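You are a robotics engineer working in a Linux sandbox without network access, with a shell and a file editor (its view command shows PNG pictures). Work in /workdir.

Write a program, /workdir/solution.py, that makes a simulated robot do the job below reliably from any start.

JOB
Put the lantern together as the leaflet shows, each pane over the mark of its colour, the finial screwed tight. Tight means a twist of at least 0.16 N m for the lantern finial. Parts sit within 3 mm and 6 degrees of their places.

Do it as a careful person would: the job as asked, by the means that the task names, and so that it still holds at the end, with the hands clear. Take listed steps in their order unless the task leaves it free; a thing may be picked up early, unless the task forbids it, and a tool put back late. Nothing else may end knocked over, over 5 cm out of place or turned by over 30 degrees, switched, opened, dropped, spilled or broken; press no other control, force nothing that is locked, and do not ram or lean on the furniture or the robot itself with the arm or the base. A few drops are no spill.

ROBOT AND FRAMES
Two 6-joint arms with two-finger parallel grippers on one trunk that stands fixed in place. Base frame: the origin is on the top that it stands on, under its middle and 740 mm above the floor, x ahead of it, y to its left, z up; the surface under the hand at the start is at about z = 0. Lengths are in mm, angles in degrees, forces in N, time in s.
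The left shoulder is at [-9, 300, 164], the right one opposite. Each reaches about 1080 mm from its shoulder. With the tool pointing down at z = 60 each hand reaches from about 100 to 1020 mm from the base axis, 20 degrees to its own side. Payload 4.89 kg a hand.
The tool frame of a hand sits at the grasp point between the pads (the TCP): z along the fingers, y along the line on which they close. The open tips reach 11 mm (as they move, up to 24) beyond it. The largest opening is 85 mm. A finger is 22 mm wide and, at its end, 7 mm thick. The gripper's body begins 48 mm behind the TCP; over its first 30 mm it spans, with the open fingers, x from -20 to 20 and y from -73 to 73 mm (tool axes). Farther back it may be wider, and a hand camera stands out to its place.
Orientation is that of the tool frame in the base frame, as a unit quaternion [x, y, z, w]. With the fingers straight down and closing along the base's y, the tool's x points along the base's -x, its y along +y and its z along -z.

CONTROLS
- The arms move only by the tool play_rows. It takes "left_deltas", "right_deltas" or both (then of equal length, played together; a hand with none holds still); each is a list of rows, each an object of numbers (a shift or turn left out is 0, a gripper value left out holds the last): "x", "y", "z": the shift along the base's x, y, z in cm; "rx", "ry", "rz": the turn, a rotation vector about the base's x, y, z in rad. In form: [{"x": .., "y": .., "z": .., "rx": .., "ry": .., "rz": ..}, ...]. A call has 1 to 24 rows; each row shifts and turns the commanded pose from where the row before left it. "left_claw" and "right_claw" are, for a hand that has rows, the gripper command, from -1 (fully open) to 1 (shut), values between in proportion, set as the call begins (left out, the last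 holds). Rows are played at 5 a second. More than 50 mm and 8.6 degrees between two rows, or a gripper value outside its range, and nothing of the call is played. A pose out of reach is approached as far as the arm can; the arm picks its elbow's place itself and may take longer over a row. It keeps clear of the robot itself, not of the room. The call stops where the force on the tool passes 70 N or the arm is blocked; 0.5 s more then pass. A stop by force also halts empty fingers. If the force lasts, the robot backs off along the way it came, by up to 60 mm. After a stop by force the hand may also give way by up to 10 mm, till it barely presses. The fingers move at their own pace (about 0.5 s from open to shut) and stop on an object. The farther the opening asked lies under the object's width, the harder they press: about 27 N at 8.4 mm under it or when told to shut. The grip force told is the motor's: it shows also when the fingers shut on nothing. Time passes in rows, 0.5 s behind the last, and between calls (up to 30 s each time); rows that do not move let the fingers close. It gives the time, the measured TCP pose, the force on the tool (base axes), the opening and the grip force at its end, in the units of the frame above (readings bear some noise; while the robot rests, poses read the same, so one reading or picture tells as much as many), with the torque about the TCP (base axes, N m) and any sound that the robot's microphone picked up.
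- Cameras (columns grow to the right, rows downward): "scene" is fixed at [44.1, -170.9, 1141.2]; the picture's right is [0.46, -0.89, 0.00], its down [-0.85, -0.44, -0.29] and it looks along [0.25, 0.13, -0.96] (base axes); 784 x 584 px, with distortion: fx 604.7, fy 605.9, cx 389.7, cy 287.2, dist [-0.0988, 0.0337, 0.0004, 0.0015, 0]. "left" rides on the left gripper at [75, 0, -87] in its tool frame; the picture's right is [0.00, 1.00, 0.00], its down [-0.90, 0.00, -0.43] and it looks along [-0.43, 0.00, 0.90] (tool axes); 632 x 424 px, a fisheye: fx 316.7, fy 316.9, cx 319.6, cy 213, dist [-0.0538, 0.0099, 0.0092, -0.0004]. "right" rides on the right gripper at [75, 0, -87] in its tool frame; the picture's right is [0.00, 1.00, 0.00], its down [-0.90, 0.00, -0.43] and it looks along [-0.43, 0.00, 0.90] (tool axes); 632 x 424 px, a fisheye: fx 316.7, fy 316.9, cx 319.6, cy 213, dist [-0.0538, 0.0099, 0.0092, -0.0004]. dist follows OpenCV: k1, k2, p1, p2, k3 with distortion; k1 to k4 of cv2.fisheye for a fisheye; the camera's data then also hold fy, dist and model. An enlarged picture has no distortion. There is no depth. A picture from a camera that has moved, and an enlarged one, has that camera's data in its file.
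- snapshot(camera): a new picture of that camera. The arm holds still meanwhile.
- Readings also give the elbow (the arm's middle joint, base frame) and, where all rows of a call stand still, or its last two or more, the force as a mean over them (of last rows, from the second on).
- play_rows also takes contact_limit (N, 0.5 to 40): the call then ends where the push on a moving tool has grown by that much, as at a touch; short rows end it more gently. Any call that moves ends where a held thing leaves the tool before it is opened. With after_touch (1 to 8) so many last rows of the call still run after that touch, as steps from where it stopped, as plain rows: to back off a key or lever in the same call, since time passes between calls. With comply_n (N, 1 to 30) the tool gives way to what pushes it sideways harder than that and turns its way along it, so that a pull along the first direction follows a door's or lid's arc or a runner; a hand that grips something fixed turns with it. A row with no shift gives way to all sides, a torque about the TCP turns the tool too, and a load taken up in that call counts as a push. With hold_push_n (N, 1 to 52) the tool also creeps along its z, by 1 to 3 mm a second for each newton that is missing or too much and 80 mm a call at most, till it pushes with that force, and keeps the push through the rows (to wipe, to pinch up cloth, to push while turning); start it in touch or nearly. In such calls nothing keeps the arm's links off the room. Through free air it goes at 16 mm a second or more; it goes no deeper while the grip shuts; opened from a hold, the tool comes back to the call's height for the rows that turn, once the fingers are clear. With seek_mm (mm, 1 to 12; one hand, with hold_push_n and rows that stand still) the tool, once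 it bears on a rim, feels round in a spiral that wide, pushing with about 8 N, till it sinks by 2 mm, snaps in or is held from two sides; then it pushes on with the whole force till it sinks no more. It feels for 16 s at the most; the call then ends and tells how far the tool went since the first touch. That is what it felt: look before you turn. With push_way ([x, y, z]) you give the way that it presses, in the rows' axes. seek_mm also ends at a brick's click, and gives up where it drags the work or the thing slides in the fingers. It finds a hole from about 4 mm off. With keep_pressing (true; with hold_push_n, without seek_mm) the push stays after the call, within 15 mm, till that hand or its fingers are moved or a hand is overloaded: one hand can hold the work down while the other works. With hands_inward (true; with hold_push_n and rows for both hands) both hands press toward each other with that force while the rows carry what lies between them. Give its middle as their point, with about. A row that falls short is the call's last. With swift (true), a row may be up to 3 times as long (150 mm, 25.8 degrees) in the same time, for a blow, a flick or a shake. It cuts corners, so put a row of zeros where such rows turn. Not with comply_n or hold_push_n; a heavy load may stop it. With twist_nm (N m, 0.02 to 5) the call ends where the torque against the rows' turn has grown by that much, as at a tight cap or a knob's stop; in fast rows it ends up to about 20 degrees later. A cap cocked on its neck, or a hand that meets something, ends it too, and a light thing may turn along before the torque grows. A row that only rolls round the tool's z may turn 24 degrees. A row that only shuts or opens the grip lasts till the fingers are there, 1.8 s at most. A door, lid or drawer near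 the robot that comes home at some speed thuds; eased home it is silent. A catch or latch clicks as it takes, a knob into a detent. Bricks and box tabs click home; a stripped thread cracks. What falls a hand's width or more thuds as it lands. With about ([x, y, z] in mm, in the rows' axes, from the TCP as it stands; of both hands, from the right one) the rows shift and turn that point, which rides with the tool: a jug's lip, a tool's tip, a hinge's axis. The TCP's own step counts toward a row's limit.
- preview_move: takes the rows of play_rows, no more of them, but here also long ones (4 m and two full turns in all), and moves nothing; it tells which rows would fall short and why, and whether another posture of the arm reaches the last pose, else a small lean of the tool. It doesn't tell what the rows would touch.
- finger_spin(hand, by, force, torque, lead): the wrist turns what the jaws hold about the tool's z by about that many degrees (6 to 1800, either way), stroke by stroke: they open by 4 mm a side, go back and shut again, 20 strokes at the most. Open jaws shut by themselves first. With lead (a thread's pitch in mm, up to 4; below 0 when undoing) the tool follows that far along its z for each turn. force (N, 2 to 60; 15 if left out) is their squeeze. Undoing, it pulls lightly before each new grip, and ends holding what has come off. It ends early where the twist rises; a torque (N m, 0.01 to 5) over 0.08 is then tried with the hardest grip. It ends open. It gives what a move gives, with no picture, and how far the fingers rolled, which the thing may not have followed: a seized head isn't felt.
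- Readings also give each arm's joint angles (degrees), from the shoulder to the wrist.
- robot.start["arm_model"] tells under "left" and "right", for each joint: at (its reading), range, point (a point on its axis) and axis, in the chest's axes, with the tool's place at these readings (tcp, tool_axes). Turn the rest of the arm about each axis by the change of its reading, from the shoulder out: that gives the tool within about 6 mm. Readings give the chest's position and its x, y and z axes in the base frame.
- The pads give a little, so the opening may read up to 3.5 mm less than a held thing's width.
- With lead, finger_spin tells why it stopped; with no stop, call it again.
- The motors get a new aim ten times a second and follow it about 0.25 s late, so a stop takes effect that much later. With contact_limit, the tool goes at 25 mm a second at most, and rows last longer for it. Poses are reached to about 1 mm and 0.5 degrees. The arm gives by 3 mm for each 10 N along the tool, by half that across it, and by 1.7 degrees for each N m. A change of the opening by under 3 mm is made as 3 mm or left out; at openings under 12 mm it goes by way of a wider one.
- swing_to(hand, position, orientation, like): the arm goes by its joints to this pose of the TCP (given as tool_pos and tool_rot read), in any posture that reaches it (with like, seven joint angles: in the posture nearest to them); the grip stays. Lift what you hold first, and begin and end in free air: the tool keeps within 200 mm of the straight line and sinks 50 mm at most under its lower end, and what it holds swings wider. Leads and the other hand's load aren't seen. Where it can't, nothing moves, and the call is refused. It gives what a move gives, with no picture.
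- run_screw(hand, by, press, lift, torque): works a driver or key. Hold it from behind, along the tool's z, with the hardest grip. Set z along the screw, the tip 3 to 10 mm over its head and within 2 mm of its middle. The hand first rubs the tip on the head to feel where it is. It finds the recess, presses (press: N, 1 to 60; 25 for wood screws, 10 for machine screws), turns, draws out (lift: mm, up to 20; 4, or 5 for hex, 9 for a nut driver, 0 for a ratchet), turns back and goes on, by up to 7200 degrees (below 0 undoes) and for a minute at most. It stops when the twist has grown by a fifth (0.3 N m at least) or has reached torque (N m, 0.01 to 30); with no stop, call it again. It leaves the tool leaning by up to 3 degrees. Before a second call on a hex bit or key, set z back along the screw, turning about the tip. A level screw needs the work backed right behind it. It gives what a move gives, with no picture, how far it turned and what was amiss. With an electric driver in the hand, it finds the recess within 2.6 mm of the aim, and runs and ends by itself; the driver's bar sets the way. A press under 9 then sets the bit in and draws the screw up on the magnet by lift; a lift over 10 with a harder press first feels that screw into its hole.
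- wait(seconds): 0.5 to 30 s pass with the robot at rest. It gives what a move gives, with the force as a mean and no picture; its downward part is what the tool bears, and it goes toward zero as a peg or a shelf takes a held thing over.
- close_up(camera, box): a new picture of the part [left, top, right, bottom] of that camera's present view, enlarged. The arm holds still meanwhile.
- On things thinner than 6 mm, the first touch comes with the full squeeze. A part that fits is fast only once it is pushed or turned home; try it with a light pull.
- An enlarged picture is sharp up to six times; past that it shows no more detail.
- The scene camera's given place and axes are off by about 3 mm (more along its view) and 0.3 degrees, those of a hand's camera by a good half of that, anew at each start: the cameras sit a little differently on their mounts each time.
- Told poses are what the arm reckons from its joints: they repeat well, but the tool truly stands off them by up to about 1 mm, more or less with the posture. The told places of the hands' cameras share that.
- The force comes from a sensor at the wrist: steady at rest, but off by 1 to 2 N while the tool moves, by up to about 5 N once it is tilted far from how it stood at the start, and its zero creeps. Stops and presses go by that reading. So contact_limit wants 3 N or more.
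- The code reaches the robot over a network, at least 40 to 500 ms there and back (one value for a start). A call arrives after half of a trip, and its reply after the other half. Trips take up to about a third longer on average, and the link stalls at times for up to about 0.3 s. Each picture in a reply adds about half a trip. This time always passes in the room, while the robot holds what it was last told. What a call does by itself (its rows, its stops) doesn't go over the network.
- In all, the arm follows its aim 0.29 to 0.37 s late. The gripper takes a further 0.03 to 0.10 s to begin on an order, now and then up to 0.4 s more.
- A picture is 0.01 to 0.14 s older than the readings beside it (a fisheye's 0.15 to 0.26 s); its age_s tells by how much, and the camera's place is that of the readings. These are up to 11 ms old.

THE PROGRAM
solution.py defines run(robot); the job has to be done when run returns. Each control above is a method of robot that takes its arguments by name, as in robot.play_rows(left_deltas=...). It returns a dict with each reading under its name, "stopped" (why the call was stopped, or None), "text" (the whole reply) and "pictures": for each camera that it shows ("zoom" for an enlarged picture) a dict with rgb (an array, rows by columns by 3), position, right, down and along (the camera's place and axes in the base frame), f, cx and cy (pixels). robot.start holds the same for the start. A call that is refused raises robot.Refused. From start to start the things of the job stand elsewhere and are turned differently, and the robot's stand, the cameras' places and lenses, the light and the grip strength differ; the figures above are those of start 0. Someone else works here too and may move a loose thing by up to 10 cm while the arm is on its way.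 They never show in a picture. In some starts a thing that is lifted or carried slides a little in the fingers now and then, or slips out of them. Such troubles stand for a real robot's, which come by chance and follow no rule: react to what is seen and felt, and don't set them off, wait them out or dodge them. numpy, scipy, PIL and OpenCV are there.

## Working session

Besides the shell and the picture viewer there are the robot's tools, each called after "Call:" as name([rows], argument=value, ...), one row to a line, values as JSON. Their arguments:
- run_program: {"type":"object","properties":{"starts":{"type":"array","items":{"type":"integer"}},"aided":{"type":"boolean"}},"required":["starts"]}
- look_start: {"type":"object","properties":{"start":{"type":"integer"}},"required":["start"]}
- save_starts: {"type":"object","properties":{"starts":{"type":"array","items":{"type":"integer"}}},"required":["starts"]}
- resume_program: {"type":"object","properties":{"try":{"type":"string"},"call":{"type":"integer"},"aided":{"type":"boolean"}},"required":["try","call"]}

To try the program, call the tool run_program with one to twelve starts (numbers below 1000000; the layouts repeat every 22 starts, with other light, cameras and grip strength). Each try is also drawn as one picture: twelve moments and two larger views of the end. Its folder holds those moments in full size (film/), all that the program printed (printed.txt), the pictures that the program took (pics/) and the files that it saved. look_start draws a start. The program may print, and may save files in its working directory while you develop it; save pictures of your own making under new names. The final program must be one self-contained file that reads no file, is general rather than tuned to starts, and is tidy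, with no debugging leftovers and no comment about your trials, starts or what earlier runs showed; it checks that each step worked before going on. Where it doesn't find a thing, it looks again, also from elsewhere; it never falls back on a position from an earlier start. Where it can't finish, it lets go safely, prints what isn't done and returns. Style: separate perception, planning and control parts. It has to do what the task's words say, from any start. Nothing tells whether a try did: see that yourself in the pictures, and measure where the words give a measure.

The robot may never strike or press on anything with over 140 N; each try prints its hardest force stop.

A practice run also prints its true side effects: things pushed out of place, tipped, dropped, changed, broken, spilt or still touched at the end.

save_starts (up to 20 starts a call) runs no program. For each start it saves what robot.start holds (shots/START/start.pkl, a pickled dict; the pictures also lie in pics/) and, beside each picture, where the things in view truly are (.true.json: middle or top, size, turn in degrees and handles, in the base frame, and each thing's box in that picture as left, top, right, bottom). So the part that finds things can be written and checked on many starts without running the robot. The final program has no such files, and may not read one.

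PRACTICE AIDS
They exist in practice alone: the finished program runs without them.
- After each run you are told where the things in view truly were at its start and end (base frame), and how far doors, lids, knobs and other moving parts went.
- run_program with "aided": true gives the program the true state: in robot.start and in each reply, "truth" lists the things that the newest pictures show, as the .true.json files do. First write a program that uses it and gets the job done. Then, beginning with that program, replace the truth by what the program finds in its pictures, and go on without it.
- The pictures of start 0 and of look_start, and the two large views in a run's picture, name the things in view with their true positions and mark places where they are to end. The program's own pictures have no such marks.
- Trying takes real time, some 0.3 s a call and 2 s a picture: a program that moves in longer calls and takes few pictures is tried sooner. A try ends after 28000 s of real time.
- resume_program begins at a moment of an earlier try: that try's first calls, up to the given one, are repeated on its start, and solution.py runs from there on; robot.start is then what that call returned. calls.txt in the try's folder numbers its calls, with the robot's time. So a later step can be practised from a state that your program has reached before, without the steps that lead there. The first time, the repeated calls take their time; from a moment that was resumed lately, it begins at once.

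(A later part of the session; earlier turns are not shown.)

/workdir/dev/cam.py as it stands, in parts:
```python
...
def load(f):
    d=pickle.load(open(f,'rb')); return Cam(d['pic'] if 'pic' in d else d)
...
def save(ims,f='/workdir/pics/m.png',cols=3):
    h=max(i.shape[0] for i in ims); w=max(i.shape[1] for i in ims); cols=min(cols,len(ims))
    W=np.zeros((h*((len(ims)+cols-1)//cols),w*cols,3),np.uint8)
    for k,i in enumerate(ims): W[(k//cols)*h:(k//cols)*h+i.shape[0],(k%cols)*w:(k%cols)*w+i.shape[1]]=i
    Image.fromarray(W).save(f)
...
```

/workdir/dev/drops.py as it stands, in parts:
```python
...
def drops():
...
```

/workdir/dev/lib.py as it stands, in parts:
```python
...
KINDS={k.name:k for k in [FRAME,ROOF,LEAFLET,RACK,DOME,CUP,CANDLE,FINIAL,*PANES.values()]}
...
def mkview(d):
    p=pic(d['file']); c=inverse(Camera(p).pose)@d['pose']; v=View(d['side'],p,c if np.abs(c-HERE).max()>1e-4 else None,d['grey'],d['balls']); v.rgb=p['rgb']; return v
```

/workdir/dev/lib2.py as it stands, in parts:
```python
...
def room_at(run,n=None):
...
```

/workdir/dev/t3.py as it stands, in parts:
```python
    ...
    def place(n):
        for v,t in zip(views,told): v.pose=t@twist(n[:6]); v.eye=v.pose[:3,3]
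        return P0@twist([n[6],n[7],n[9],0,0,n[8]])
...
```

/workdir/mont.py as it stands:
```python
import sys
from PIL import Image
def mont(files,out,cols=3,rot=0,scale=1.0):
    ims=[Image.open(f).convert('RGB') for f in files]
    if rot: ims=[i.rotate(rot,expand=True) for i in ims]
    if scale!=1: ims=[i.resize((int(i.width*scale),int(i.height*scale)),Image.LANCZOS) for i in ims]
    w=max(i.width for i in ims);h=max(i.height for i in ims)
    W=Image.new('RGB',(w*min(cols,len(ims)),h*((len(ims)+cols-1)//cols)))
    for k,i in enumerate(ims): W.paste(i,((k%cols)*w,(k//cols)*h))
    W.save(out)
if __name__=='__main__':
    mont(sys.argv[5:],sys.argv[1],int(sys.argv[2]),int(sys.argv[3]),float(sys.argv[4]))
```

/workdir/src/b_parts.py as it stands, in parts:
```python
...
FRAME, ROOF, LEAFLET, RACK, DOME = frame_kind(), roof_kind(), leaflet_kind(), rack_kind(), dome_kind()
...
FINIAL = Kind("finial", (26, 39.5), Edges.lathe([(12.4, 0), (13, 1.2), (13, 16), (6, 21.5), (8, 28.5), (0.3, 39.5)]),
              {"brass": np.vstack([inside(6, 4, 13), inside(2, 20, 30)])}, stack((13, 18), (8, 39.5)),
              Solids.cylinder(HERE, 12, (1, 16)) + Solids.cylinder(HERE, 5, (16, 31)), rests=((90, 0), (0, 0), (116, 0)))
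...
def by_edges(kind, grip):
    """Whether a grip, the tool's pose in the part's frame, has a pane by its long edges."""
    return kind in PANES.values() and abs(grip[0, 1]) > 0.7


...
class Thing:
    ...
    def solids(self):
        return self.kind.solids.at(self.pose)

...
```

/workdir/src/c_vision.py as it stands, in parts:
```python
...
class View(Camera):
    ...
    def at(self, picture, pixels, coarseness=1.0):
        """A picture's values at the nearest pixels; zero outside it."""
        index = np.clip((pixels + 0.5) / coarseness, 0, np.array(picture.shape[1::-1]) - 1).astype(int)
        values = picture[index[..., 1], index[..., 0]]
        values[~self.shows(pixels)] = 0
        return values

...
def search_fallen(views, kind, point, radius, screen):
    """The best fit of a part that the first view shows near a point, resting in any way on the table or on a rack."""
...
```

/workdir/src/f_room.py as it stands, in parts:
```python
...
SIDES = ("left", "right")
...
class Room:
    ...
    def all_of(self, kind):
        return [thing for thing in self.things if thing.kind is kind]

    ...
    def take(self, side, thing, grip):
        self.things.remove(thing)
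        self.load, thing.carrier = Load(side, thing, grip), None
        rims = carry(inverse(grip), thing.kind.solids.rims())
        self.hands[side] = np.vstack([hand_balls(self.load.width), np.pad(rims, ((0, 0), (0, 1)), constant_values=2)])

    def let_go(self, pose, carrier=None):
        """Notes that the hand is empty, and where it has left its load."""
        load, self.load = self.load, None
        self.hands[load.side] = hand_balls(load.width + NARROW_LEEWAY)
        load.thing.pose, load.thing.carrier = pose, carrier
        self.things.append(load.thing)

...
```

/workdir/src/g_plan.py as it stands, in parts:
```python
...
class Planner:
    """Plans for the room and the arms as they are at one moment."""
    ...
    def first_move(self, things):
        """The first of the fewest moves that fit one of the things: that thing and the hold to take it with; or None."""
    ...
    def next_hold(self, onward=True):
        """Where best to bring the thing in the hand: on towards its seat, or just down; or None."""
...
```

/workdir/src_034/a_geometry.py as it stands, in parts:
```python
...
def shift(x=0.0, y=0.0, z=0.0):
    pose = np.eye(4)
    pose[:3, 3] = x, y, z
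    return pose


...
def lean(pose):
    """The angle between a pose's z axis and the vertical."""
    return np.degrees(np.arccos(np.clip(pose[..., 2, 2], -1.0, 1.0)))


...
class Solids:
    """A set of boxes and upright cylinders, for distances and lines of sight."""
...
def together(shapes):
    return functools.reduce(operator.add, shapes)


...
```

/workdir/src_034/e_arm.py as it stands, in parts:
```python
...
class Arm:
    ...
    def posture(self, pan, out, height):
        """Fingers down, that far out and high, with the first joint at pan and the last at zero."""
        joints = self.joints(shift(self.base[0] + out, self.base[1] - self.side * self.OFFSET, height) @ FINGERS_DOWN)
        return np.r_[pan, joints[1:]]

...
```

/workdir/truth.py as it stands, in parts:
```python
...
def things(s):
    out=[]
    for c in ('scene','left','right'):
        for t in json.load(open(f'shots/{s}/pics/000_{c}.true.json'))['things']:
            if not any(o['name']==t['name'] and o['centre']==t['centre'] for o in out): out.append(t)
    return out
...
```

```bash
cd /workdir && cat src/i_job.py; cat dev/t21.py dev/drops.py dev/log.py
```

```text
# ============================================================================ the job: looking about

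TALL_THINGS = [LEAFLET, ROOF, FRAME, RACK, RACK]
SMALL_THINGS = [DOME, CANDLE, FINIAL, CUP]
# Out and up, and how far the wrist is pitched, swung and rolled; none of them turns the shoulder.
OUTLOOKS = [(340, 450, 10, 0, 0), (400, 450, -25, 0, 0), (400, 450, 0, 0, 100), (400, 450, 0, 0, -100),
            (280, 560, -10, 25, 0), (280, 560, -10, -25, 0), (520, 400, -45, 0, 0)]
SPOTS = np.array([(x, y, 0) for y in (-280, -560, 0, 280, 560) for x in (200, 450)], float)


class Scout:
    """Takes the cameras to where they can see, and keeps the room up to date."""

    def __init__(self, eyes, mover, room):
        self.eyes, self.mover, self.room = eyes, mover, room

    def _outlooks(self):
        """Moves both hands from one high outlook to the next, and gives what they see."""
        for out, height, pitch, swing, roll in OUTLOOKS:
            moved = []
            for side, arm in self.room.arms.items():
                pan = self.mover.hands.joints(side)[0]
                if self.mover.try_to_go(side, arm.posture(pan, out, height) + (0, 0, 0, pitch, swing, roll or pan)):
                    moved.append(side)
            yield [self.eyes.wide(side) for side in moved]

    def _looks(self, point, side=None, away=190):
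        """Moves a hand, later the other one, from one viewpoint of a point to the next, and names it."""
        side = side or SIDES[int(point[1] < 0)]
        for hand in (side, other(side)):
            for posture in self.mover.planner().viewpoints(hand, point, away):
                if self.mover.try_to_go(hand, posture):
                    yield hand

    def _sweep(self, near=None):
        """Moves the hands all over the table, from a point outward, and gives what they see."""
        for spot in SPOTS if near is None else sorted([near, *SPOTS], key=lambda spot: np.linalg.norm(spot - near)):
            for side in itertools.islice(self._looks(spot, away=330), 2):
                yield [self.eyes.wide(side)]

    def _gather(self, kinds, round_of_views):
        """Looks until a thing of each of the kinds has been noted; tells which are still missing."""
        missing = list(kinds)
        for views in round_of_views:
            for kind in list(missing):
                if fit := self.eyes.discover(views, kind, kind.resting(*kind.rests[0])):
                    missing.remove(kind)
                    self.room.things.append(thing := Thing(kind, fit.pose))
                    if kind is RACK:
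                        self.room.things += map(Thing, PANES.values(), fit.pose @ RACK_SLOTS, [thing] * 4)
            if not missing:
                break
        return missing

    def survey(self):
        """Finds the things on the table, and how the cameras sit."""
        for side in SIDES:
            self.mover.rise(side)
        if missing := self._gather(TALL_THINGS, self._outlooks()):
            raise Stuck(f"the {missing[0].name} is not to be seen")
        self.room.outline_table()
        self.calibrate()
        for thing in self.room.all_of(RACK) + self.room.all_of(ROOF):
            self.inspect(thing, 2 if thing.kind is RACK else 1)
        self._gather(SMALL_THINGS, self._sweep())

    def calibrate(self):
        """Calibrates each camera that is not yet, and can get over the lantern."""
        mark = next((roof for roof in self.room.all_of(ROOF) if roof.fitted), self.room.all_of(FRAME)[0])
        for side in SIDES:
            fits = []
            for posture in () if side in self.eyes.corrections else self.mover.planner().viewpoints(side, mark.middle(), 150):
                if self.mover.try_to_go(side, posture, opening=FULL_OPENING) and (fit := self._sight(side, mark)):
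                    fits = [earlier for earlier in fits if distance(earlier.pose, fit.pose) < 12] + [fit]
                if len(fits) == 3:
                    self.eyes.corrections[side], pose = calibration(fits, self.eyes.screen([mark]) + mark.kind.core.at(fit.pose))
                    self.room.relocate(mark, pose)
                    break

    def _sight(self, side, thing):
        """Notes where a thing is, if the hand sees it from where it stands, in its place or moved."""
        fit = self.eyes.measure(side, thing)
        if not fit.good and fit.share > 0.25 and not thing.fitted:
            fit = self.eyes.discover([self.eyes.wide(side)], thing.kind, thing.pose, self.room.group(thing))
        if not (fit and fit.good):
            return None
        fit.pose = thing.kind.nearest_alike(fit.pose, thing.pose)
        self.room.relocate(thing, fit.pose)
        if thing.kind is RACK:
            self.eyes.read_rack(fit.view, thing)
        return fit

    def inspect(self, thing, times=1):
        """Measures a thing from close above, from that many sides."""
        sights = (self._sight(side, thing) for side in itertools.islice(self._looks(thing.middle()), times + 3))
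        return any(itertools.islice(filter(None, sights), times - 1, times))

    def locate(self, side, thing):
        """Measures a thing from where the hand is or, failing that, from elsewhere."""
        looks = itertools.chain([side], self._looks(thing.middle(), side))
        if any(self._sight(hand, thing) for hand in itertools.islice(looks, 6)):
            return
        if thing.kind in STEPS and not thing.fitted:
            self.room.lose(thing)
            raise Setback("it is not where it was")
        for without in () if thing.fitted else ([], self.room.group(thing)):
            for views in self._sweep(thing.middle()):
                if fit := self.eyes.discover(views, thing.kind, thing.pose, without):
                    self.room.relocate(thing, thing.kind.nearest_alike(fit.pose, thing.pose))
                    raise Setback(f"the {thing.kind.name} is not where it was")
        raise Stuck(f"the {thing.kind.name} is not to be found")

    def find(self, kind):
        """Searches until all parts of a kind are known: panes in the racks first, then wherever one may have fallen."""
        def missing():
            return len(self.room.all_of(kind)) < STEPS.count(kind)

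        near = self.room.lost_at
        racks = sorted(self.room.all_of(RACK), key=lambda rack: near is not None and np.linalg.norm(rack.middle() - near))
        for rack in racks if kind in PANES.values() else ():
            if missing():
                self.inspect(rack, 3)
        sweep = self._sweep(near)
        while missing():
            if (views := next(sweep, None)) is None:
                raise Stuck(f"a {kind.name} is not to be found")
            if (point := self.eyes.glimpse(views, kind)) is not None:
                views = [self.eyes.close(side, point, max(kind.size) + 50) for side in itertools.islice(self._looks(point), 3)]
                if fit := self.eyes.study(views, kind, point):
                    self.room.things.append(Thing(kind, fit.pose))

    def confirm(self, side, thing):
        """Whether a part is seen to sit where it was put."""
        for hand in itertools.islice(itertools.chain([side], self._looks(thing.middle(), side)), 7):
            fit = self.eyes.confirm(hand, thing)
            *aside, up = thing.kind.middle(fit.pose) - thing.middle()
            if fit.good and np.hypot(*aside) < 3 and abs(up) < 3 + 2 * thing.kind.blur and lean(fit.pose) < 5:
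                return True
        return False


# ============================================================================ the job: fitting the parts

ATTEMPTS = 12    # moves and setbacks for one part
FINIAL_TORQUE = 0.24
SOCKET_PLAY = 6.0    # of the shut fingers in the frame's socket
MOST_SLIDE = 23.0    # of a part between the pads
FEELING_PATTERN = [HERE] + [turn("z", bearing) @ shift(out) @ turn("z", -bearing)
                            for out, first in ((1.8, 0), (3.1, 30)) for bearing in first + np.array([0, 180, 120, 300, 240, 60])]


class Fitter:
    """Takes the parts and puts them in their places."""

    def __init__(self, scout, mover, room):
        self.scout, self.mover, self.room = scout, mover, room
        self.hands, self.eyes = mover.hands, scout.eyes

    def make_room(self):
        """Drags the frame by its socket, as little as it takes, if it stands where a shoulder has to pass."""
        for _ in range(4):
            if not (plan := self.mover.planner().frame_drag()):
                return
            with contextlib.suppress(Setback):
                self._drag(self.room.all_of(FRAME)[0], *plan)

    def _drag(self, frame, hold, drag):
        side, expected = hold.side, frame.pose
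        self.mover.go(hold, FULL_OPENING)
        self.scout.locate(side, frame)
        if distance(frame.pose, expected) > 3:
            raise Setback("the frame is not where it was")
        self._return_to(hold)
        self.hands.grip(side, 0)
        tool = frame.pose @ inverse(expected) @ hold.pose @ hold.grip
        with self.mover.reaching(side, hold.lift @ tool):
            if not self.mover.feel(side, tool):
                self.mover.slide(side, shift(*SOCKET_PLAY * unit(drag[:3, 3])) @ drag @ tool, 1.5)
                self.room.relocate(frame, drag @ frame.pose)
                self.mover.slide(side, drag @ tool, 1.5)
                self.mover.slide(side, hold.lift @ drag @ tool)
        self.hands.grip(side, FULL_OPENING)
        self.scout.locate(side, frame)

    def fit(self, kind):
        for _ in range(ATTEMPTS):
            try:
                if self.room.load is None:
                    self._fetch(kind)
                planner, onward = self.mover.planner(), not self.room.load.doubtful
                hold = planner.next_hold(onward) or planner.next_hold(not onward)
                if hold is None:
                    raise Stuck(f"there is no place for the {kind.name}")
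                self._place(hold)
                if hold.place.final:
                    return
            except Setback as setback:
                print(f"{kind.name}: {setback}")
        raise Stuck(f"the {kind.name} could not be fitted")

    def put_away(self):
        """Sets down what is still held."""
        for _ in range(3):
            with contextlib.suppress(Setback):
                if self.room.load and (hold := self.mover.planner().next_hold(onward=False)):
                    self._place(hold)

    def _fetch(self, kind):
        self.scout.calibrate()
        self.scout.find(kind)
        move = self.mover.planner().first_move(self.room.loose(kind))
        if move is None:
            self.mover.withdraw()
            for thing in self.room.loose(kind):
                self.scout.inspect(thing.carrier or thing)
            raise Setback("no way to fit it is known")
        thing, hold = move
        side, width = hold.side, span(kind, hold.grip)
        self.mover.go(hold, hold.opening)
        self.scout.locate(side, thing.carrier or thing)
        pose = kind.nearest_alike(thing.pose, hold.pose)
        if thing not in self.room.all_of(kind) or distance(pose, hold.pose) > 7 or angle_between(pose, hold.pose) > 10:
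            raise Setback("it is not where it was")
        self._return_to(hold)
        with self.mover.reaching(side, hold.lift @ pose @ hold.grip):
            if self.mover.feel(side, pose @ hold.grip) and distance(self.hands.pose(side), pose @ hold.grip) > 3:
                raise Setback("the fingers met something on the way down")
            if not max(1.0, width - 5) < self.hands.grip(side, 0) < width + 4:
                self.hands.grip(side, hold.opening)
                raise Setback("the fingers did not close on it")
            error = untwist(inverse(pose @ hold.grip) @ self.hands.pose(side))
            self.room.take(side, thing, hold.grip @ twist(error * (1, 0, 1, 0, 1, 0)))

    def _return_to(self, hold):
        now, above = self.hands.pose(hold.side), hold.lift @ hold.pose @ hold.grip
        if distance(now, above) > 5 or angle_between(now, above) > 5:
            self.mover.go(hold)

    def _grip_as_seen(self):
        """The grip on the held part; a pane that is held by its faces is seen edge-on, which tells too little."""
        load = self.room.load
        fit = load.width > 10 and self.eyes.in_hand()
        return inverse(fit.pose) @ self.hands.pose(load.side) if fit and fit.good else load.grip

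    def _place(self, hold):
        load = self.room.load
        side, thing, pose = load.side, load.thing, hold.pose
        handling = HANDLING[thing.kind]
        self.mover.go(hold)
        if base := self.room.all_of(handling.base)[0] if hold.place.final else hold.place.carrier:
            on_base = inverse(base.pose) @ pose
            self.scout.locate(side, base)
            pose = base.pose @ on_base
            if distance(pose, hold.pose) > 5 or angle_between(pose, hold.pose) > 5:
                raise Setback(f"the {base.kind.name} is not where it was")
            self._return_to(hold)
        screwed = hold.place.final and thing.kind is FINIAL
        rest, grip = shift(z=THREAD_LENGTH * screwed) @ pose, self._grip_as_seen()
        guide = handling.guide if hold.place.final else SLOT_DEPTH if base else 0.0
        with self.mover.reaching(side, hold.lift @ pose @ grip):
            self.mover.feel(side, shift(z=guide + MOST_SLIDE) @ rest @ grip)
            self._seat(side, rest, grip, guide)
            if screwed:
                self._screw()
            self.hands.grip(side, load.width + NARROW_LEEWAY)
            self.room.let_go(pose, hold.place.carrier)
        if hold.place.final and not self.scout.confirm(side, thing):
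            self.room.lose(thing)
            raise Setback("it is not seen in its place")
        if not hold.place.final and (load.doubtful or thing.kind is DOME and lean(pose) > 5):
            self.room.lose(thing)    # it may have toppled

    def _seat(self, side, rest, grip, guide):
        """Lowers the held part into its guide, feeling about for it where the part lands on the rim."""
        inside_guide = min(guide - 2.2, MOST_SLIDE) if guide else MOST_SLIDE
        for count, offset in enumerate(FEELING_PATTERN):
            if count:
                self.mover.hop(side, offset @ rest @ grip)
            if self.mover.sink(side, offset @ rest @ grip, guide) < inside_guide:
                return
            if count % 6 == 0:
                grip = self._grip_as_seen()
                if (self.hands.pose(side) @ inverse(grip))[2, 3] - rest[2, 3] < inside_guide:
                    return
        self.room.load.doubtful = True
        raise Setback("it does not go home")

    def _screw(self):
        side = self.room.load.side
        for _ in range(5):
            if self.hands.spin(side, 900, FINIAL_TORQUE):
                return
        raise Stuck("the finial does not get tight")


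def run(robot):
    hands, room = Hands(robot), Room(robot.start)
    mover = Mover(hands, room)
    scout = Scout(Eyes(robot, hands, room), mover, room)
    fitter = Fitter(scout, mover, room)
    to_do = list(STEPS)
    try:
        scout.survey()
        fitter.make_room()
        while to_do:
            fitter.fit(to_do[0])
            del to_do[0]
    except Exception as trouble:
        print(f"Stopped: {trouble!r}. Not fitted: {', '.join(kind.name for kind in to_do)}.")
    for tidy_up in (fitter.put_away, mover.withdraw):
            tidy_up()
exec(open('/workdir/dev/drops.py').read())
from mont import mont
rng=np.random.default_rng(0); fs=[]
for c in drops():
    kind=c['kind']
    if sys.argv[1] not in kind.name: continue
    V=[mkview(d) for d in c['views']]; t=c['t']; d=c['views'][0]
    scr=together([Solids()]+[KINDS[a].solids.at(p) for a,p,_ in d['things']])
    t0=time.time(); pt=np.array(t['centre'])+np.r_[rng.normal(size=2)*5,0]
    f1=search_fallen(V[:1],kind,pt,24,scr)
    f=max([search_fallen(V[k:]+V[:k],kind,kind.middle(f1.pose),16,scr) for k in range(len(V))],key=lambda f:f.merit)
    def s(f):
        m=carry(f.pose,[(0,0,{'candle':35.5}.get(kind.name,kind.size[1]/2))])[0]
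        return f"s{f.support:.2f} p{f.paint:.2f} v{f.share:.2f} lean{lean(f.pose):.0f} err{np.round(m-t['centre'],1)}"
    print(c['run'],c['n'],kind.name,f"z{t['centre'][2]:.0f} T{t['tilt']} |",s(f1),'|',s(f),f'{time.time()-t0:.0f}s',flush=True)
    fn=f'/workdir/pics/r{sys.argv[1]}{len(fs)}.png'; Image.fromarray(draw(V[1],V[1].rgb,kind,f.pose,screen=scr,r=8)).save(fn); fs.append(fn)
mont(fs,f'/workdir/pics/m_{sys.argv[1]}.png',6,0,0.45)
exec(open('/workdir/dev/lib2.py').read())
import re
def drops():
    out=[]
    for run in sorted(glob.glob('/workdir/runs/035_*')):
        D=dumps(run); cur=None
        for l in open(run+'/log.txt'):
            if m:=re.match(r'\[(\d+)\] DROP (.*?) from (\[.*?\]) -> (.*)',l):
                cur=dict(run=run[-3:],n=int(m[1]),kind=KINDS[m[2]],at=np.array(eval(m[3])),wide=D[int(m[1])],views=[]); out.append(cur)
            if m:=re.match(r'\[(\d+)\] VIEW .*? (\{.*)',l):
                cur['views'].append(D[int(m[1])]); cur['t']=eval(m[2])
    return [c for c in out if c['views'] and 0<c['t']['centre'][2]<56]


# ---- development logging (not part of the final program)
import time as _time
_LOG = open("log.txt", "w", buffering=1)
_ST = {"truth": None, "n": 0, "pic": 0, "t0": _time.time()}
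_NAMES = {"cup": "candle cup", "rack": "pane holder", "leaflet": "leaflet"}


def _log(*a):
    print(f"[{_ST['n']}]", *a, file=_LOG)


def _r(v, n=1):
    return np.round(np.asarray(v, float), n).tolist()


def _true(kind, point):
    name = _NAMES.get(kind.name, "lantern " + kind.name.split()[-1])
    c = [t for t in _ST["truth"] or [] if t["name"] == name]
    return min(c, key=lambda t: np.linalg.norm(np.array(t["centre"]) - point), default=None)


def _fit(f):
    if f is None:
        return "None"
    m = f.kind.middle(f.pose)
    s = f"{f.kind.name} {_r(m)} yaw{heading(f.pose, 2 if 45 < lean(f.pose) < 135 else 0):.1f} lean{lean(f.pose):.1f} s{f.support:.2f} p{f.paint:.2f} v{f.share:.2f} m{f.merit:.0f} {'GOOD' if f.good else 'bad'} pic{getattr(f.view, 'n', '')}"
    t = _true(f.kind, m)
    if t:
        c = carry(f.pose, [(0, 0, {"candle": 35.5}.get(f.kind.name, f.kind.size[1] / 2))])[0]
        s += f" err{_r(c - t['centre'])} T(yaw{t['yaw']:.0f} tilt{t['tilt']})"
    return s


class _Robot:
    def __init__(self, robot):
        self._robot, self.start, self.Refused = robot, robot.start, robot.Refused

    def __getattr__(self, name):
        def call(**k):
            out = getattr(self._robot, name)(**k)
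            _ST["n"] += 1
            _ST["truth"] = out.get("truth") or _ST["truth"]
            if out.get("stopped") and "as much as was asked" not in out["stopped"] or out.get("sound"):
                _log("  STOP", name, out.get("stopped"), out.get("sound"))
            return out
        return call


def _wrap(owner, name, after):
    inner = owner[name] if isinstance(owner, dict) else getattr(owner, name)

    def outer(*a, **k):
        try:
            out = inner(*a, **k)
        except Exception as e:
            _log(f"  !{name} {type(e).__name__} {e}")
            if not isinstance(e, (Setback, Stuck)):
                import traceback
                _log(traceback.format_exc())
            raise
        text = after(out, *a, **k)
        if text:
            _log(text)
        return out
    owner.__setitem__(name, outer) if isinstance(owner, dict) else setattr(owner, name, outer)


import pickle as _pickle
_DUMP = open("dump.pkl", "wb")


def _dump(**k):
    _pickle.dump(dict(n=_ST["n"], truth=_ST["truth"], **k), _DUMP)
    _DUMP.flush()


def _tag(view, eyes, side, picture):
    view.n = _ST["n"]
    load = eyes.room.load
    _dump(side=side, pose=view.pose.copy(), grey=eyes.greys[side], balls=view.balls, tool=eyes.hands.pose(side),
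          things=[(t.kind.name, t.pose.copy(), t.fitted) for t in eyes.room.things], opening=eyes.hands.opening(side),
          load=load and (load.side, load.thing.kind.name, load.grip, eyes.hands.pose(load.side)))


def _hand(out, eyes):
    load = eyes.room.load
    d = untwist(inverse(eyes.hands.pose(load.side) @ inverse(load.grip)) @ out.pose)
    return f"  in_hand d{_r(d)} " + _fit(out)


_wrap(Eyes, "_view", _tag)
_wrap(globals(), "search", lambda f, *a, **k: "  search " + _fit(f))
_wrap(globals(), "read_slot", lambda f, *a, **k: "    slot " + _fit(f))
_wrap(globals(), "calibration", lambda o, *a: f"calibration {_r(untwist(o[0]), 2)} {_r(o[1][:3, 3])}")
_wrap(Eyes, "in_hand", _hand)
_wrap(Eyes, "confirm", lambda f, e, s, t: f"  confirm d{_r(f.kind.middle(f.pose) - t.middle())} " + _fit(f))
_wrap(Mover, "try_to_go", lambda o, m, side, goal, *a, **k: None if o else f"  NO WAY {side} {_r(goal, 0)} from {_r(m.hands.joints(side), 0)} other {_r(m.hands.joints(other(side)), 0)}")
_wrap(Mover, "feel", lambda o, m, side, goal, *a: f"    feel {side} touched={o} off{_r(m.hands.pose(side)[:3, 3] - goal[:3, 3])} F{m.hands.reading[side + '_force']}")
_wrap(Mover, "sink", lambda o, m, side, goal, *a: f"  sink h{o:.1f} {m.room.load.thing.kind.name}")
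_wrap(Eyes, "measure", lambda f, *a, **k: "  measure " + _fit(f))
_wrap(Mover, "slide", lambda o, m, side, goal, *a: f"  slide off{_r(m.hands.pose(side)[:3, 3] - goal[:3, 3])} {angle_between(m.hands.pose(side), goal):.2f}" if distance(m.hands.pose(side), goal) > 0.45 else None)
_wrap(Hands, "grip", lambda o, h, side, w: f"  grip {w} -> {o}")
_wrap(Hands, "spin", lambda o, h, side, *a: f"  spin {o} z{h.pose(side)[2, 3]} rolled {h.reading.get('fingers rolled')} T{h.reading[side + '_ft_torque']} {h.reading['stopped']}")
_wrap(Planner, "first_move", lambda o, *a: f"PICK {o[0].kind.name} {o[1].side} at {_r(o[0].middle(), 0)} tilt{180 - lean(o[1].grip):.0f} cost{o[1].cost:.0f} q{_r(o[1].postures[0], 0)} t={_time.time() - _ST['t0']:.0f}" if o else "PICK none")
_wrap(Planner, "next_hold", lambda o, *a, **k: f"PUT final={o.place.final} {_r(o.pose[:3, 3], 0)} lean{lean(o.pose):.0f} cost{o.cost:.0f} q{_r(o.postures[0], 0)}" if o else "PUT none")
_wrap(Mover, "withdraw", lambda *a: None)
for _name in ("_fetch", "_place", "fit", "put_away", "make_room"):
    _wrap(Fitter, _name, lambda *a: None)
_wrap(Scout, "survey", lambda o, s: "SURVEY " + "; ".join(f"{t.kind.name} {_r(t.middle()[:2], 0)}" for t in s.room.things))
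_plain_run = run


def run(robot):
    _plain_run(_Robot(robot))
    _log(f"END t={_time.time() - _ST['t0']:.0f}")
```

```bash
cd /workdir && cat dev/lib.py dev/lib2.py dev/exp10.py dev/t16.py; (timeout 280 python3 dev/t21.py finial > /tmp/o_finial.txt 2>&1 & timeout 280 python3 dev/t21.py dome > /tmp/o_dome.txt 2>&1; wait); cat /tmp/o_finial.txt /tmp/o_dome.txt
```

```text
import sys,glob,json,pickle,time
sys.path.insert(0,'/workdir/dev')
for f in sorted(glob.glob('/workdir/src/[a-z]_*.py')): exec(compile(open(f).read(),f,'exec'))
from PIL import Image
from cam import save,grid
def pic(f):
    if f.endswith('.pkl'):
        d=pickle.load(open(f,'rb')); return d['pic']
    p=json.load(open(f[:-4]+'.json')); p['rgb']=np.array(Image.open(f).convert('RGB')); return p
def draw(view,rgb,kind,pose,col=(0,255,0),screen=None,r=3,im=None):
    im=rgb.copy() if im is None else im
    t=Trace(view,kind,pose,screen or Solids(),320)
    off=view.edge_offsets(t.pixels,t.normals,4) if len(t.pixels) else []
    for (u,v),o in zip(t.pixels,off): cv2.circle(im,(int(round(u*4)),int(round(v*4))),r,col if abs(o)<2 else (255,0,255),-1,cv2.LINE_AA,2)
    return im
KINDS={k.name:k for k in [FRAME,ROOF,LEAFLET,RACK,DOME,CUP,CANDLE,FINIAL,*PANES.values()]}
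def dumps(run):
    run=glob.glob(f'/workdir/runs/{run}')[0] if not run.startswith(('/','runs')) else run
    files=[f for f in sorted(glob.glob(f'{run}/pics/*.png'),key=lambda f:int(f.split('/')[-1].split('_')[0])) if '/000_' not in f]
    out={}
    with open(f'{run}/dump.pkl','rb') as f:
        for file in files:
            try: d=pickle.load(f)
            except Exception: break
            d['file']=file; out[d['n']]=d
    return out
def picfile(run,n): return dumps(run)[n]['file']
def mkview(d):
    p=pic(d['file']); c=inverse(Camera(p).pose)@d['pose']; v=View(d['side'],p,c if np.abs(c-HERE).max()>1e-4 else None,d['grey'],d['balls']); v.rgb=p['rgb']; return v
exec(open('/workdir/dev/lib.py').read())
LAY=json.load(open('/workdir/dev/layouts.json'))
KN={'frame':FRAME,'roof':ROOF,'holder':RACK,'leaflet':LEAFLET,'cup':CUP,'candle':CANDLE,'dome':DOME,'finial':FINIAL,'pane':PANES['red']}
def layout(s):
    L=[list(t) for t in LAY[str(s%22)]]
    if s%22==1 and not any(t[0]=='dome' for t in L): L.append(['dome',[38,-544,17],0])
    out=[]
    for n,c,y in L:
        if n=='holder' or any(t.kind is KN[n] and np.hypot(*(t.middle()[:2]-c[:2]))<20 for t in out): continue
        P=shift(c[0],c[1],12 if n=='pane' else 0)@turn('z',y)
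        if n=='finial': P=P@FINIAL.resting(90,0)
        out.append(Thing(KN[n],P))
    panes=[t for t in out if t.kind is KN['pane']]; fr=[t for t in out if t.kind is FRAME][0]
    for sg in (-1,1):
        g=sorted([p for p in panes if (p.pose[1,3]-fr.pose[1,3])*sg>0],key=lambda p:p.pose[1,3])
        assert len(g)==4,(s,len(g))
        out.append(Thing(RACK,shift(*np.mean([p.pose[:2,3] for p in g],0),0)@turn('z',heading(g[0].pose))))
        for p,c in zip(g[::int(sg)],('red','blue','green','yellow') if sg>0 else ('yellow','red','blue','green')): p.kind=PANES[c]
    return out

def room_at(run,n=None):
    D=dumps(run); d=D[n or max(D)]; R=Room(pickle.load(open('/workdir/shots/0/start.pkl','rb')))
    R.things=[Thing(KINDS[nm],p) for nm,p,_ in d['things']]
    fr=R.all_of(FRAME)[0]
    for t,(_,_,f) in zip(R.things,d['things']):
        if f: t.carrier=fr
        elif t.kind in PANES.values(): t.carrier=min(R.all_of(RACK),key=lambda r:distance(r.pose,t.pose))
    R.outline_table(); return R


# ---- experiment: let go of parts in mid-air and photograph where they end
def run(robot):
    robot = _Robot(robot)
    hands, room = Hands(robot), Room(robot.start)
    mover = Mover(hands, room)
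    eyes = Eyes(robot, hands, room)
    scout = Scout(eyes, mover, room)
    fitter = Fitter(scout, mover, room)
    rng = np.random.default_rng(int(abs(robot.start["left_tool_pos"][0] * 10 + robot.start["pictures"]["left"]["rgb"].sum())))
    scout.survey()
    kinds = [DOME, FINIAL, CANDLE, CUP, DOME, DOME] + [PANES[c] for c in PANE_COLOURS] * 2
    for kind in kinds:
        try:
            if not room.loose(kind):
                continue
            fitter._fetch(kind)
            side = room.load.side
            now = hands.pose(side)
            away = rng.choice([0, 10, 30, 60, 90]) * unit(np.r_[rng.normal(size=2), 0])
            goal = shift(*away[:2], rng.uniform(-20, 40) if kind not in PANES.values() else rng.uniform(0, 30)) @ now @ twist([0, 0, 0, *rng.normal(size=3) * 5])
            mover.try_to_go(side, room.arms[side].joints(goal))
            at = kind.middle(hands.pose(side) @ inverse(room.load.grip))
            hands.grip(side, HANDLING[kind].width + 12)
            room.let_go()
            hands.move(side, shift(z=60) @ hands.pose(side))
            robot.wait(seconds=3)
            eyes.wide(side)
            name = _NAMES.get(kind.name, "lantern " + kind.name.split()[-1])
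            known = [t.middle() for t in room.things if t.kind in PANES.values()] + _ST.setdefault("gone", [])
            c = [t for t in _ST["truth"] if t["name"] == name and (kind not in PANES.values() or min([np.linalg.norm(np.array(t["centre"]) - k) for k in known] + [99]) > 12)]
            t = min(c, key=lambda t: np.linalg.norm(np.array(t["centre"]) - at), default=None)
            _log(f"DROP {kind.name} from {_r(at, 0)} -> {t}")
            if t is None:
                continue
            point = np.array(t["centre"])
            _ST["gone"].append(point)
            for hand in itertools.islice(scout._looks(point * (1, 1, 0) + 15 * UP, side), 3):
                eyes.close(hand, point + np.r_[rng.normal(size=2) * 6, 0], max(kind.size) + 60)
                _log(f"VIEW {kind.name} {_true(kind, point)}")
            if kind is DOME and t["tilt"] < 3 and point[2] < 19:
                room.things.append(Thing(kind, shift(*point[:2])))
        except (Setback, Stuck) as e:
            _log(f"FAILED {kind.name} {e}")
            if room.load:
                fitter.put_away()
exec(open('/workdir/dev/lib2.py').read())
R=room_at('032_start183'); f=R.all_of(FINIAL)[0]
P=Planner(R,{s:R.arms[s].posture(-20,380,380) for s in SIDES})
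base=f.pose.copy(); m=f.middle()
for dy in (0,)+tuple(range(15,360,15)):
    f.pose=shift(*m)@turn('z',dy)@shift(*-m)@base; t0=time.time()
    mv=P.first_move([f]); print(dy,f'axis{heading(f.pose,2):.0f}',mv and (mv[1].side,round(180-lean(mv[1].grip)),round(180-lean(mv[1].pose@mv[1].grip)),round(mv[1].opening),np.round(mv[1].lift[:3,3]),round(mv[1].cost)),f'{time.time()-t0:.0f}s',flush=True)
220 105 finial z13 T90 | s0.87 p1.00 v1.00 lean91 err[ 0.1  2.1 -4.5] | s0.74 p1.00 v1.00 lean90 err[-1.3  1.3  0.5] 23s
222 103 finial z10 T116 | s0.90 p0.82 v0.91 lean116 err[-1.1  0.3 -0.9] | s0.81 p0.93 v0.97 lean116 err[-0.9  0.7  0.3] 23s
224 95 finial z13 T90 | s0.87 p0.97 v1.00 lean90 err[ 1.8  0.4 -4.5] | s0.73 p0.88 v1.00 lean92 err[ 0.5  0.2 -0.5] 22s
226 77 finial z13 T90 | s0.89 p0.78 v1.00 lean90 err[-1.8 -1.3 -6.2] | s0.77 p0.90 v1.00 lean92 err[-0.5 -1.2 -1.3] 21s
220 83 dome z17 T0 | s0.99 p1.00 v1.00 lean2 err[ 0.4 -0.2 -1.5] | s1.00 p0.99 v1.00 lean1 err[-0.7  0.3  2.1] 22s
220 171 dome z17 T0 | s0.98 p1.00 v1.00 lean1 err[-0.3  2.2 -2. ] | s1.00 p1.00 v1.00 lean1 err[-0.2  0.9  1.6] 21s
220 192 dome z18 T171 | s0.99 p0.96 v1.00 lean10 err[-0.6 -1.4 -0.3] | s0.94 p0.96 v1.00 lean179 err[-2.3 -1.7  1.6] 22s
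224 74 dome z19 T140 | s0.86 p0.96 v1.00 lean141 err[1.  0.8 0.3] | s0.92 p0.94 v1.00 lean142 err[0.9 0.7 0. ] 21s
```

```bash
cd /workdir && export OMP_NUM_THREADS=1; (timeout 560 python3 dev/t21.py pane > /tmp/o_pane.txt 2>&1 & (timeout 250 python3 dev/t21.py cup > /tmp/o_cup.txt 2>&1;  timeout 250 python3 dev/t21.py candle > /tmp/o_candle.txt 2>&1); wait); cat /tmp/o_pane.txt /tmp/o_cup.txt /tmp/o_candle.txt
```

```text
222 167 red pane z2 T90 | s0.80 p0.94 v0.91 lean90 err[ 0.7  1.  -1.2] | s0.71 p0.84 v0.89 lean90 err[ 0.4  0.6 -0.3] 39s
222 213 green pane z19 T111 | s0.88 p1.00 v1.00 lean69 err[ 0.6  1.2 -3.4] | s0.71 p0.87 v1.00 lean68 err[-0.   0.8 -1. ] 37s
222 233 blue pane z48 T90 | s0.96 p0.00 v1.00 lean90 err[ 0.7  0.8 -1.1] | s0.80 p0.00 v1.00 lean90 err[ 0.5  0.5 -1. ] 75s
222 270 yellow pane z2 T90 | s0.99 p0.88 v1.00 lean91 err[ 0.9 -0.8 -1.8] | s0.85 p0.85 v1.00 lean90 err[ 0.4 -0.9 -0.8] 41s
222 290 blue pane z20 T90 | s0.89 p0.97 v1.00 lean90 err[-0.2  0.6 -1.3] | s0.90 p0.93 v1.00 lean90 err[-0.2  0.3  0.1] 39s
224 161 red pane z21 T105 | s0.98 p0.59 v0.97 lean77 err[ 1.7  1.4 -3.7] | s0.90 p0.76 v1.00 lean105 err[ 0.7  1.4 -0.7] 44s
224 184 yellow pane z46 T0 | s0.93 p0.99 v1.00 lean0 err[ 1.7  0.7 -2.1] | s0.85 p0.85 v1.00 lean0 err[ 1.4  1.  -0.5] 39s
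224 203 green pane z20 T108 | s0.74 p1.00 v1.00 lean73 err[ 1.   0.9 -2.3] | s0.79 p0.89 v1.00 lean72 err[ 0.5  0.7 -0.7] 35s
224 226 blue pane z17 T106 | s0.99 p0.98 v1.00 lean74 err[ 0.6  1.3 -0.8] | s0.76 p0.78 v1.00 lean74 err[ 0.5  1.2 -0.3] 37s
224 249 red pane z2 T90 | s0.99 p0.97 v1.00 lean91 err[-0.   0.3 -3. ] | s0.80 p0.89 v1.00 lean89 err[ 0.3  0.5 -0.6] 36s
224 272 yellow pane z2 T90 | s1.00 p0.89 v1.00 lean89 err[ 1.   1.1 -1.1] | s0.83 p0.87 v1.00 lean90 err[ 0.7  0.7 -0.9] 36s
224 293 green pane z6 T90 | s0.99 p0.94 v1.00 lean90 err[ 0.1  1.4 -1.3] | s0.59 p0.79 v1.00 lean90 err[0.8 0.8 0. ] 37s
224 313 blue pane z20 T90 | s0.93 p0.96 v0.99 lean90 err[ 0.9  0.5 -1.5] | s0.92 p0.91 v0.98 lean90 err[ 0.7  0.4 -0.8] 37s
220 148 cup z18 T90 | s0.52 p0.99 v1.00 lean108 err[ 4.4 -1.5  4.3] | s0.61 p0.99 v1.00 lean91 err[ 1.9 -0.  -1.5] 20s
222 145 cup z15 T180 | s0.85 p1.00 v1.00 lean180 err[-0.3  1.4 -1.7] | s0.76 p1.00 v1.00 lean180 err[-0.2  1.2 -0.9] 19s
224 139 cup z18 T91 | s0.89 p0.98 v0.74 lean90 err[ 0.5  0.1 -1.3] | s0.78 p0.98 v0.87 lean93 err[-0.1  0.3 -0.9] 16s
226 118 cup z18 T90 | s0.64 p0.79 v1.00 lean91 err[-1.8  0.7  1.7] | s0.77 p0.81 v1.00 lean90 err[ 0.5  0.3 -0.5] 17s
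220 126 candle z36 T0 | s0.94 p0.98 v1.00 lean0 err[-0.8  1.2  1.2] | s0.81 p0.83 v1.00 lean0 err[-0.3  1.2  2.6] 20s
222 124 candle z13 T90 | s0.92 p1.00 v0.92 lean89 err[-1.2  1.5  7.1] | s0.77 p1.00 v0.96 lean90 err[-0.7  0.4 -1.2] 20s
224 117 candle z13 T90 | s0.85 p1.00 v0.92 lean92 err[1.  2.5 7.4] | s0.69 p1.00 v0.95 lean91 err[ 1.7  1.2 -0.3] 20s
226 99 candle z36 T0 | s0.93 p1.00 v1.00 lean0 err[0.5 0.8 0.9] | s0.88 p1.00 v1.00 lean0 err[0.4 0.6 1.6] 19s
```

View /workdir/pics/m_pane.png

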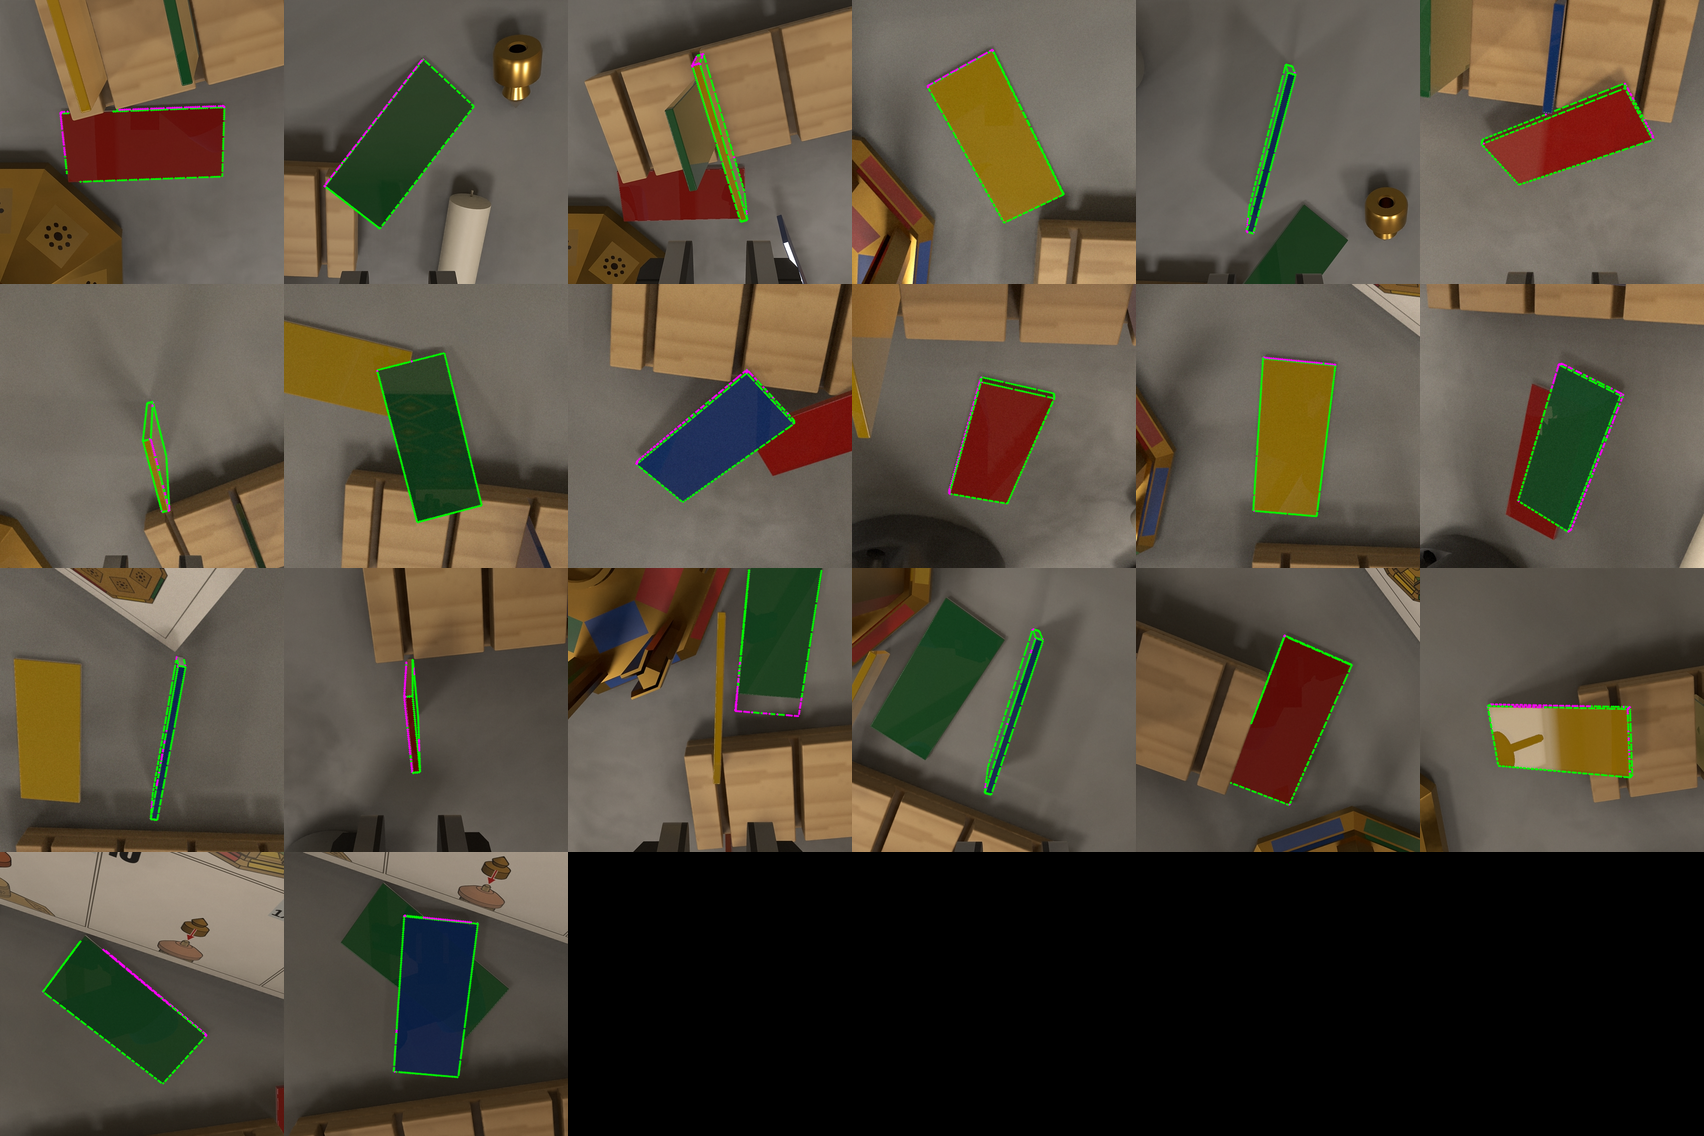

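```bash
cd /workdir && cat > dev/t22.py <<'E'
exec(open('/workdir/dev/lib2.py').read())
def chain(R,thing,label):
    post={s:R.arms[s].posture(-20,380,380) for s in SIDES}; t0=time.time(); out=[]
    for _ in range(5):
        mv=Planner(R,post).first_move([thing])
        if not mv: out.append('NONE'); break
        h=mv[1]; R.take(h.side,thing,h.grip); post[h.side]=h.postures[-1]
        out.append(f"{h.side[0]} g{180-lean(h.grip):.0f}{'E' if by_edges(thing.kind,h.grip) else ''} hand{180-lean(h.pose@h.grip):.0f} o{h.opening:.0f}")
        n=Planner(R,post).next_hold()
        if not n: out.append('NOPUT'); R.let_go(h.pose); break
        R.let_go(n.pose,n.place.carrier)
        out.append(f"-> {'FINAL' if n.place.final else 'rack' if n.place.carrier else 'table'} l{lean(n.pose):.0f} hand{180-lean(n.pose@n.grip):.0f};")
        if n.place.final: break
    print(label,' '.join(out),f'{time.time()-t0:.0f}s',flush=True)
if __name__=='__main__':
    for c in eval(open('/workdir/dev/drops.py').read().split('import re')[0] and 'None') or []: pass
E
cat > dev/t23.py <<'E'
exec(open('/workdir/dev/drops.py').read())
exec(open('/workdir/dev/t22.py').read().split("if __name__")[0].split('\n',1)[1])
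import os
rng=np.random.default_rng(0)
cache='/workdir/dev/dropfits.pkl'; F=pickle.load(open(cache,'rb')) if os.path.exists(cache) else {}
for c in drops():
    kind=c['kind']
    if not any(a in kind.name for a in sys.argv[1:]): continue
    t=c['t']; d=c['views'][0]; key=(c['run'],c['n']); fn=f'/workdir/dev/fit_{key[0]}_{key[1]}.npy'
    if os.path.exists(fn): pose=np.load(fn)
    else:
        V=[mkview(d) for d in c['views']]
        scr=together([Solids()]+[KINDS[a].solids.at(p) for a,p,_ in d['things']])
        pose=max([search_fallen(V[k:]+V[:k],kind,np.array(t['centre']),16,scr) for k in range(len(V))],key=lambda f:f.merit).pose; np.save(fn,pose)
    R=room_at('035_start'+c['run'],d['n']); fr=R.all_of(FRAME)[0]
    if kind in (DOME,FINIAL):
        r=R.all_of(ROOF)[0]; r.pose=fr.pose@shift(z=107); r.carrier=fr
    R.things.append(th:=Thing(kind,pose))
    chain(R,th,f"{key} {kind.name} z{t['centre'][2]:.0f} T{t['tilt']}:")
E
export OMP_NUM_THREADS=1; (timeout 570 python3 dev/t23.py pane > /tmp/o1.txt 2>&1 & timeout 570 python3 dev/t23.py cup candle dome finial > /tmp/o2.txt 2>&1; wait); cat /tmp/o1.txt /tmp/o2.txt
```

```text
('222', 167) red pane z2 T90: NONE 10s
('222', 213) green pane z19 T111: r g90E hand22 o60 -> table l90 hand0; r g40E hand50 o60 -> rack l0 hand40; r g0 hand0 o24 -> FINAL l0 hand0; 14s
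('222', 233) blue pane z48 T90: l g40 hand50 o24 -> rack l0 hand40; r g0 hand0 o24 -> FINAL l0 hand0; 1s
('222', 270) yellow pane z2 T90: r g90E hand0 o51 -> table l90 hand0; r g40E hand50 o60 -> rack l0 hand40; r g0 hand0 o24 -> FINAL l0 hand0; 14s
('222', 290) blue pane z20 T90: r g40 hand50 o24 -> rack l0 hand40; r g0 hand0 o24 -> FINAL l0 hand0; 2s
('224', 161) red pane z21 T105: r g90E hand28 o53 -> table l90 hand0; r g50E hand40 o60 -> rack l0 hand50; r g0 hand0 o24 -> FINAL l0 hand0; 13s
('224', 184) yellow pane z46 T0: r g0 hand0 o24 -> FINAL l0 hand0; 0s
('224', 203) green pane z20 T108: l g90E hand19 o60 -> table l90 hand0; l g40E hand50 o60 -> rack l0 hand40; l g0 hand0 o24 -> FINAL l0 hand0; 15s
('224', 226) blue pane z17 T106: r g50E hand25 o51 -> rack l0 hand50; l g0 hand0 o24 -> FINAL l0 hand0; 1s
('224', 249) red pane z2 T90: l g90E hand1 o60 -> table l90 hand0; r g50E hand40 o60 -> rack l0 hand50; r g0 hand0 o24 -> FINAL l0 hand0; 16s
('224', 272) yellow pane z2 T90: l g50E hand40 o53 -> rack l0 hand50; r g0 hand0 o24 -> FINAL l0 hand0; 1s
('224', 293) green pane z6 T90: l g90E hand0 o60 -> table l90 hand0; r g50E hand40 o60 -> rack l0 hand50; r g0 hand0 o24 -> FINAL l0 hand0; 15s
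('224', 313) blue pane z20 T90: l g50 hand40 o22 -> rack l0 hand50; r g0 hand0 o24 -> FINAL l0 hand0; 2s
('226', 138) red pane z46 T0: l g0 hand0 o24 -> FINAL l0 hand0; 0s
('220', 83) dome z17 T0: r g0 hand1 o69 -> FINAL l0 hand0; 1s
('220', 105) finial z13 T90: r g90 hand0 o46 -> table l90 hand0; r g50 hand40 o46 -> table l0 hand50; r g0 hand0 o46 -> FINAL l0 hand0; 30s
('220', 126) candle z36 T0: r g30 hand30 o46 -> FINAL l0 hand30; 0s
('220', 148) cup z18 T90: r g90 hand0 o56 -> table l90 hand0; l g40 hand50 o56 -> table l0 hand40; r g0 hand0 o56 -> FINAL l0 hand0; 32s
('220', 171) dome z17 T0: r g0 hand1 o69 -> FINAL l0 hand0; 1s
('220', 192) dome z18 T171: r g120 hand60 o69 -> table l70 hand50; l g15 hand55 o69 -> FINAL l0 hand15; 21s
('222', 103) finial z10 T116: r g120 hand4 o46 -> table l90 hand30; l g40 hand50 o46 -> table l0 hand40; r g0 hand0 o46 -> FINAL l0 hand0; 31s
('222', 124) candle z13 T90: r g40 hand50 o46 -> table l0 hand40; r g0 hand0 o46 -> FINAL l0 hand0; 10s
('222', 145) cup z15 T180: r g135 hand45 o56 -> table l90 hand45; r g50 hand40 o56 -> table l0 hand50; r g0 hand0 o56 -> FINAL l0 hand0; 27s
('224', 74) dome z19 T140: r g90 hand52 o69 -> table l70 hand20; r g15 hand55 o69 -> FINAL l0 hand15; 20s
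('224', 95) finial z13 T90: r g40 hand52 o46 -> table l0 hand40; r g0 hand0 o46 -> FINAL l0 hand0; 6s
('224', 117) candle z13 T90: l g90 hand1 o37 -> table l90 hand0; l g50 hand40 o46 -> table l0 hand50; r g0 hand0 o46 -> FINAL l0 hand0; 33s
('224', 139) cup z18 T91: r g120 hand33 o56 -> table l90 hand30; l g40 hand50 o56 -> table l0 hand40; l g0 hand0 o56 -> FINAL l0 hand0; 30s
('226', 77) finial z13 T90: r g50 hand42 o46 -> table l0 hand50; l g0 hand0 o46 -> FINAL l0 hand0; 7s
('226', 99) candle z36 T0: l g0 hand0 o46 -> FINAL l0 hand0; 1s
('226', 118) cup z18 T90: r g90 hand0 o56 -> table l90 hand0; r g45 hand45 o56 -> table l0 hand45; l g0 hand0 o56 -> FINAL l0 hand0; 32s
```

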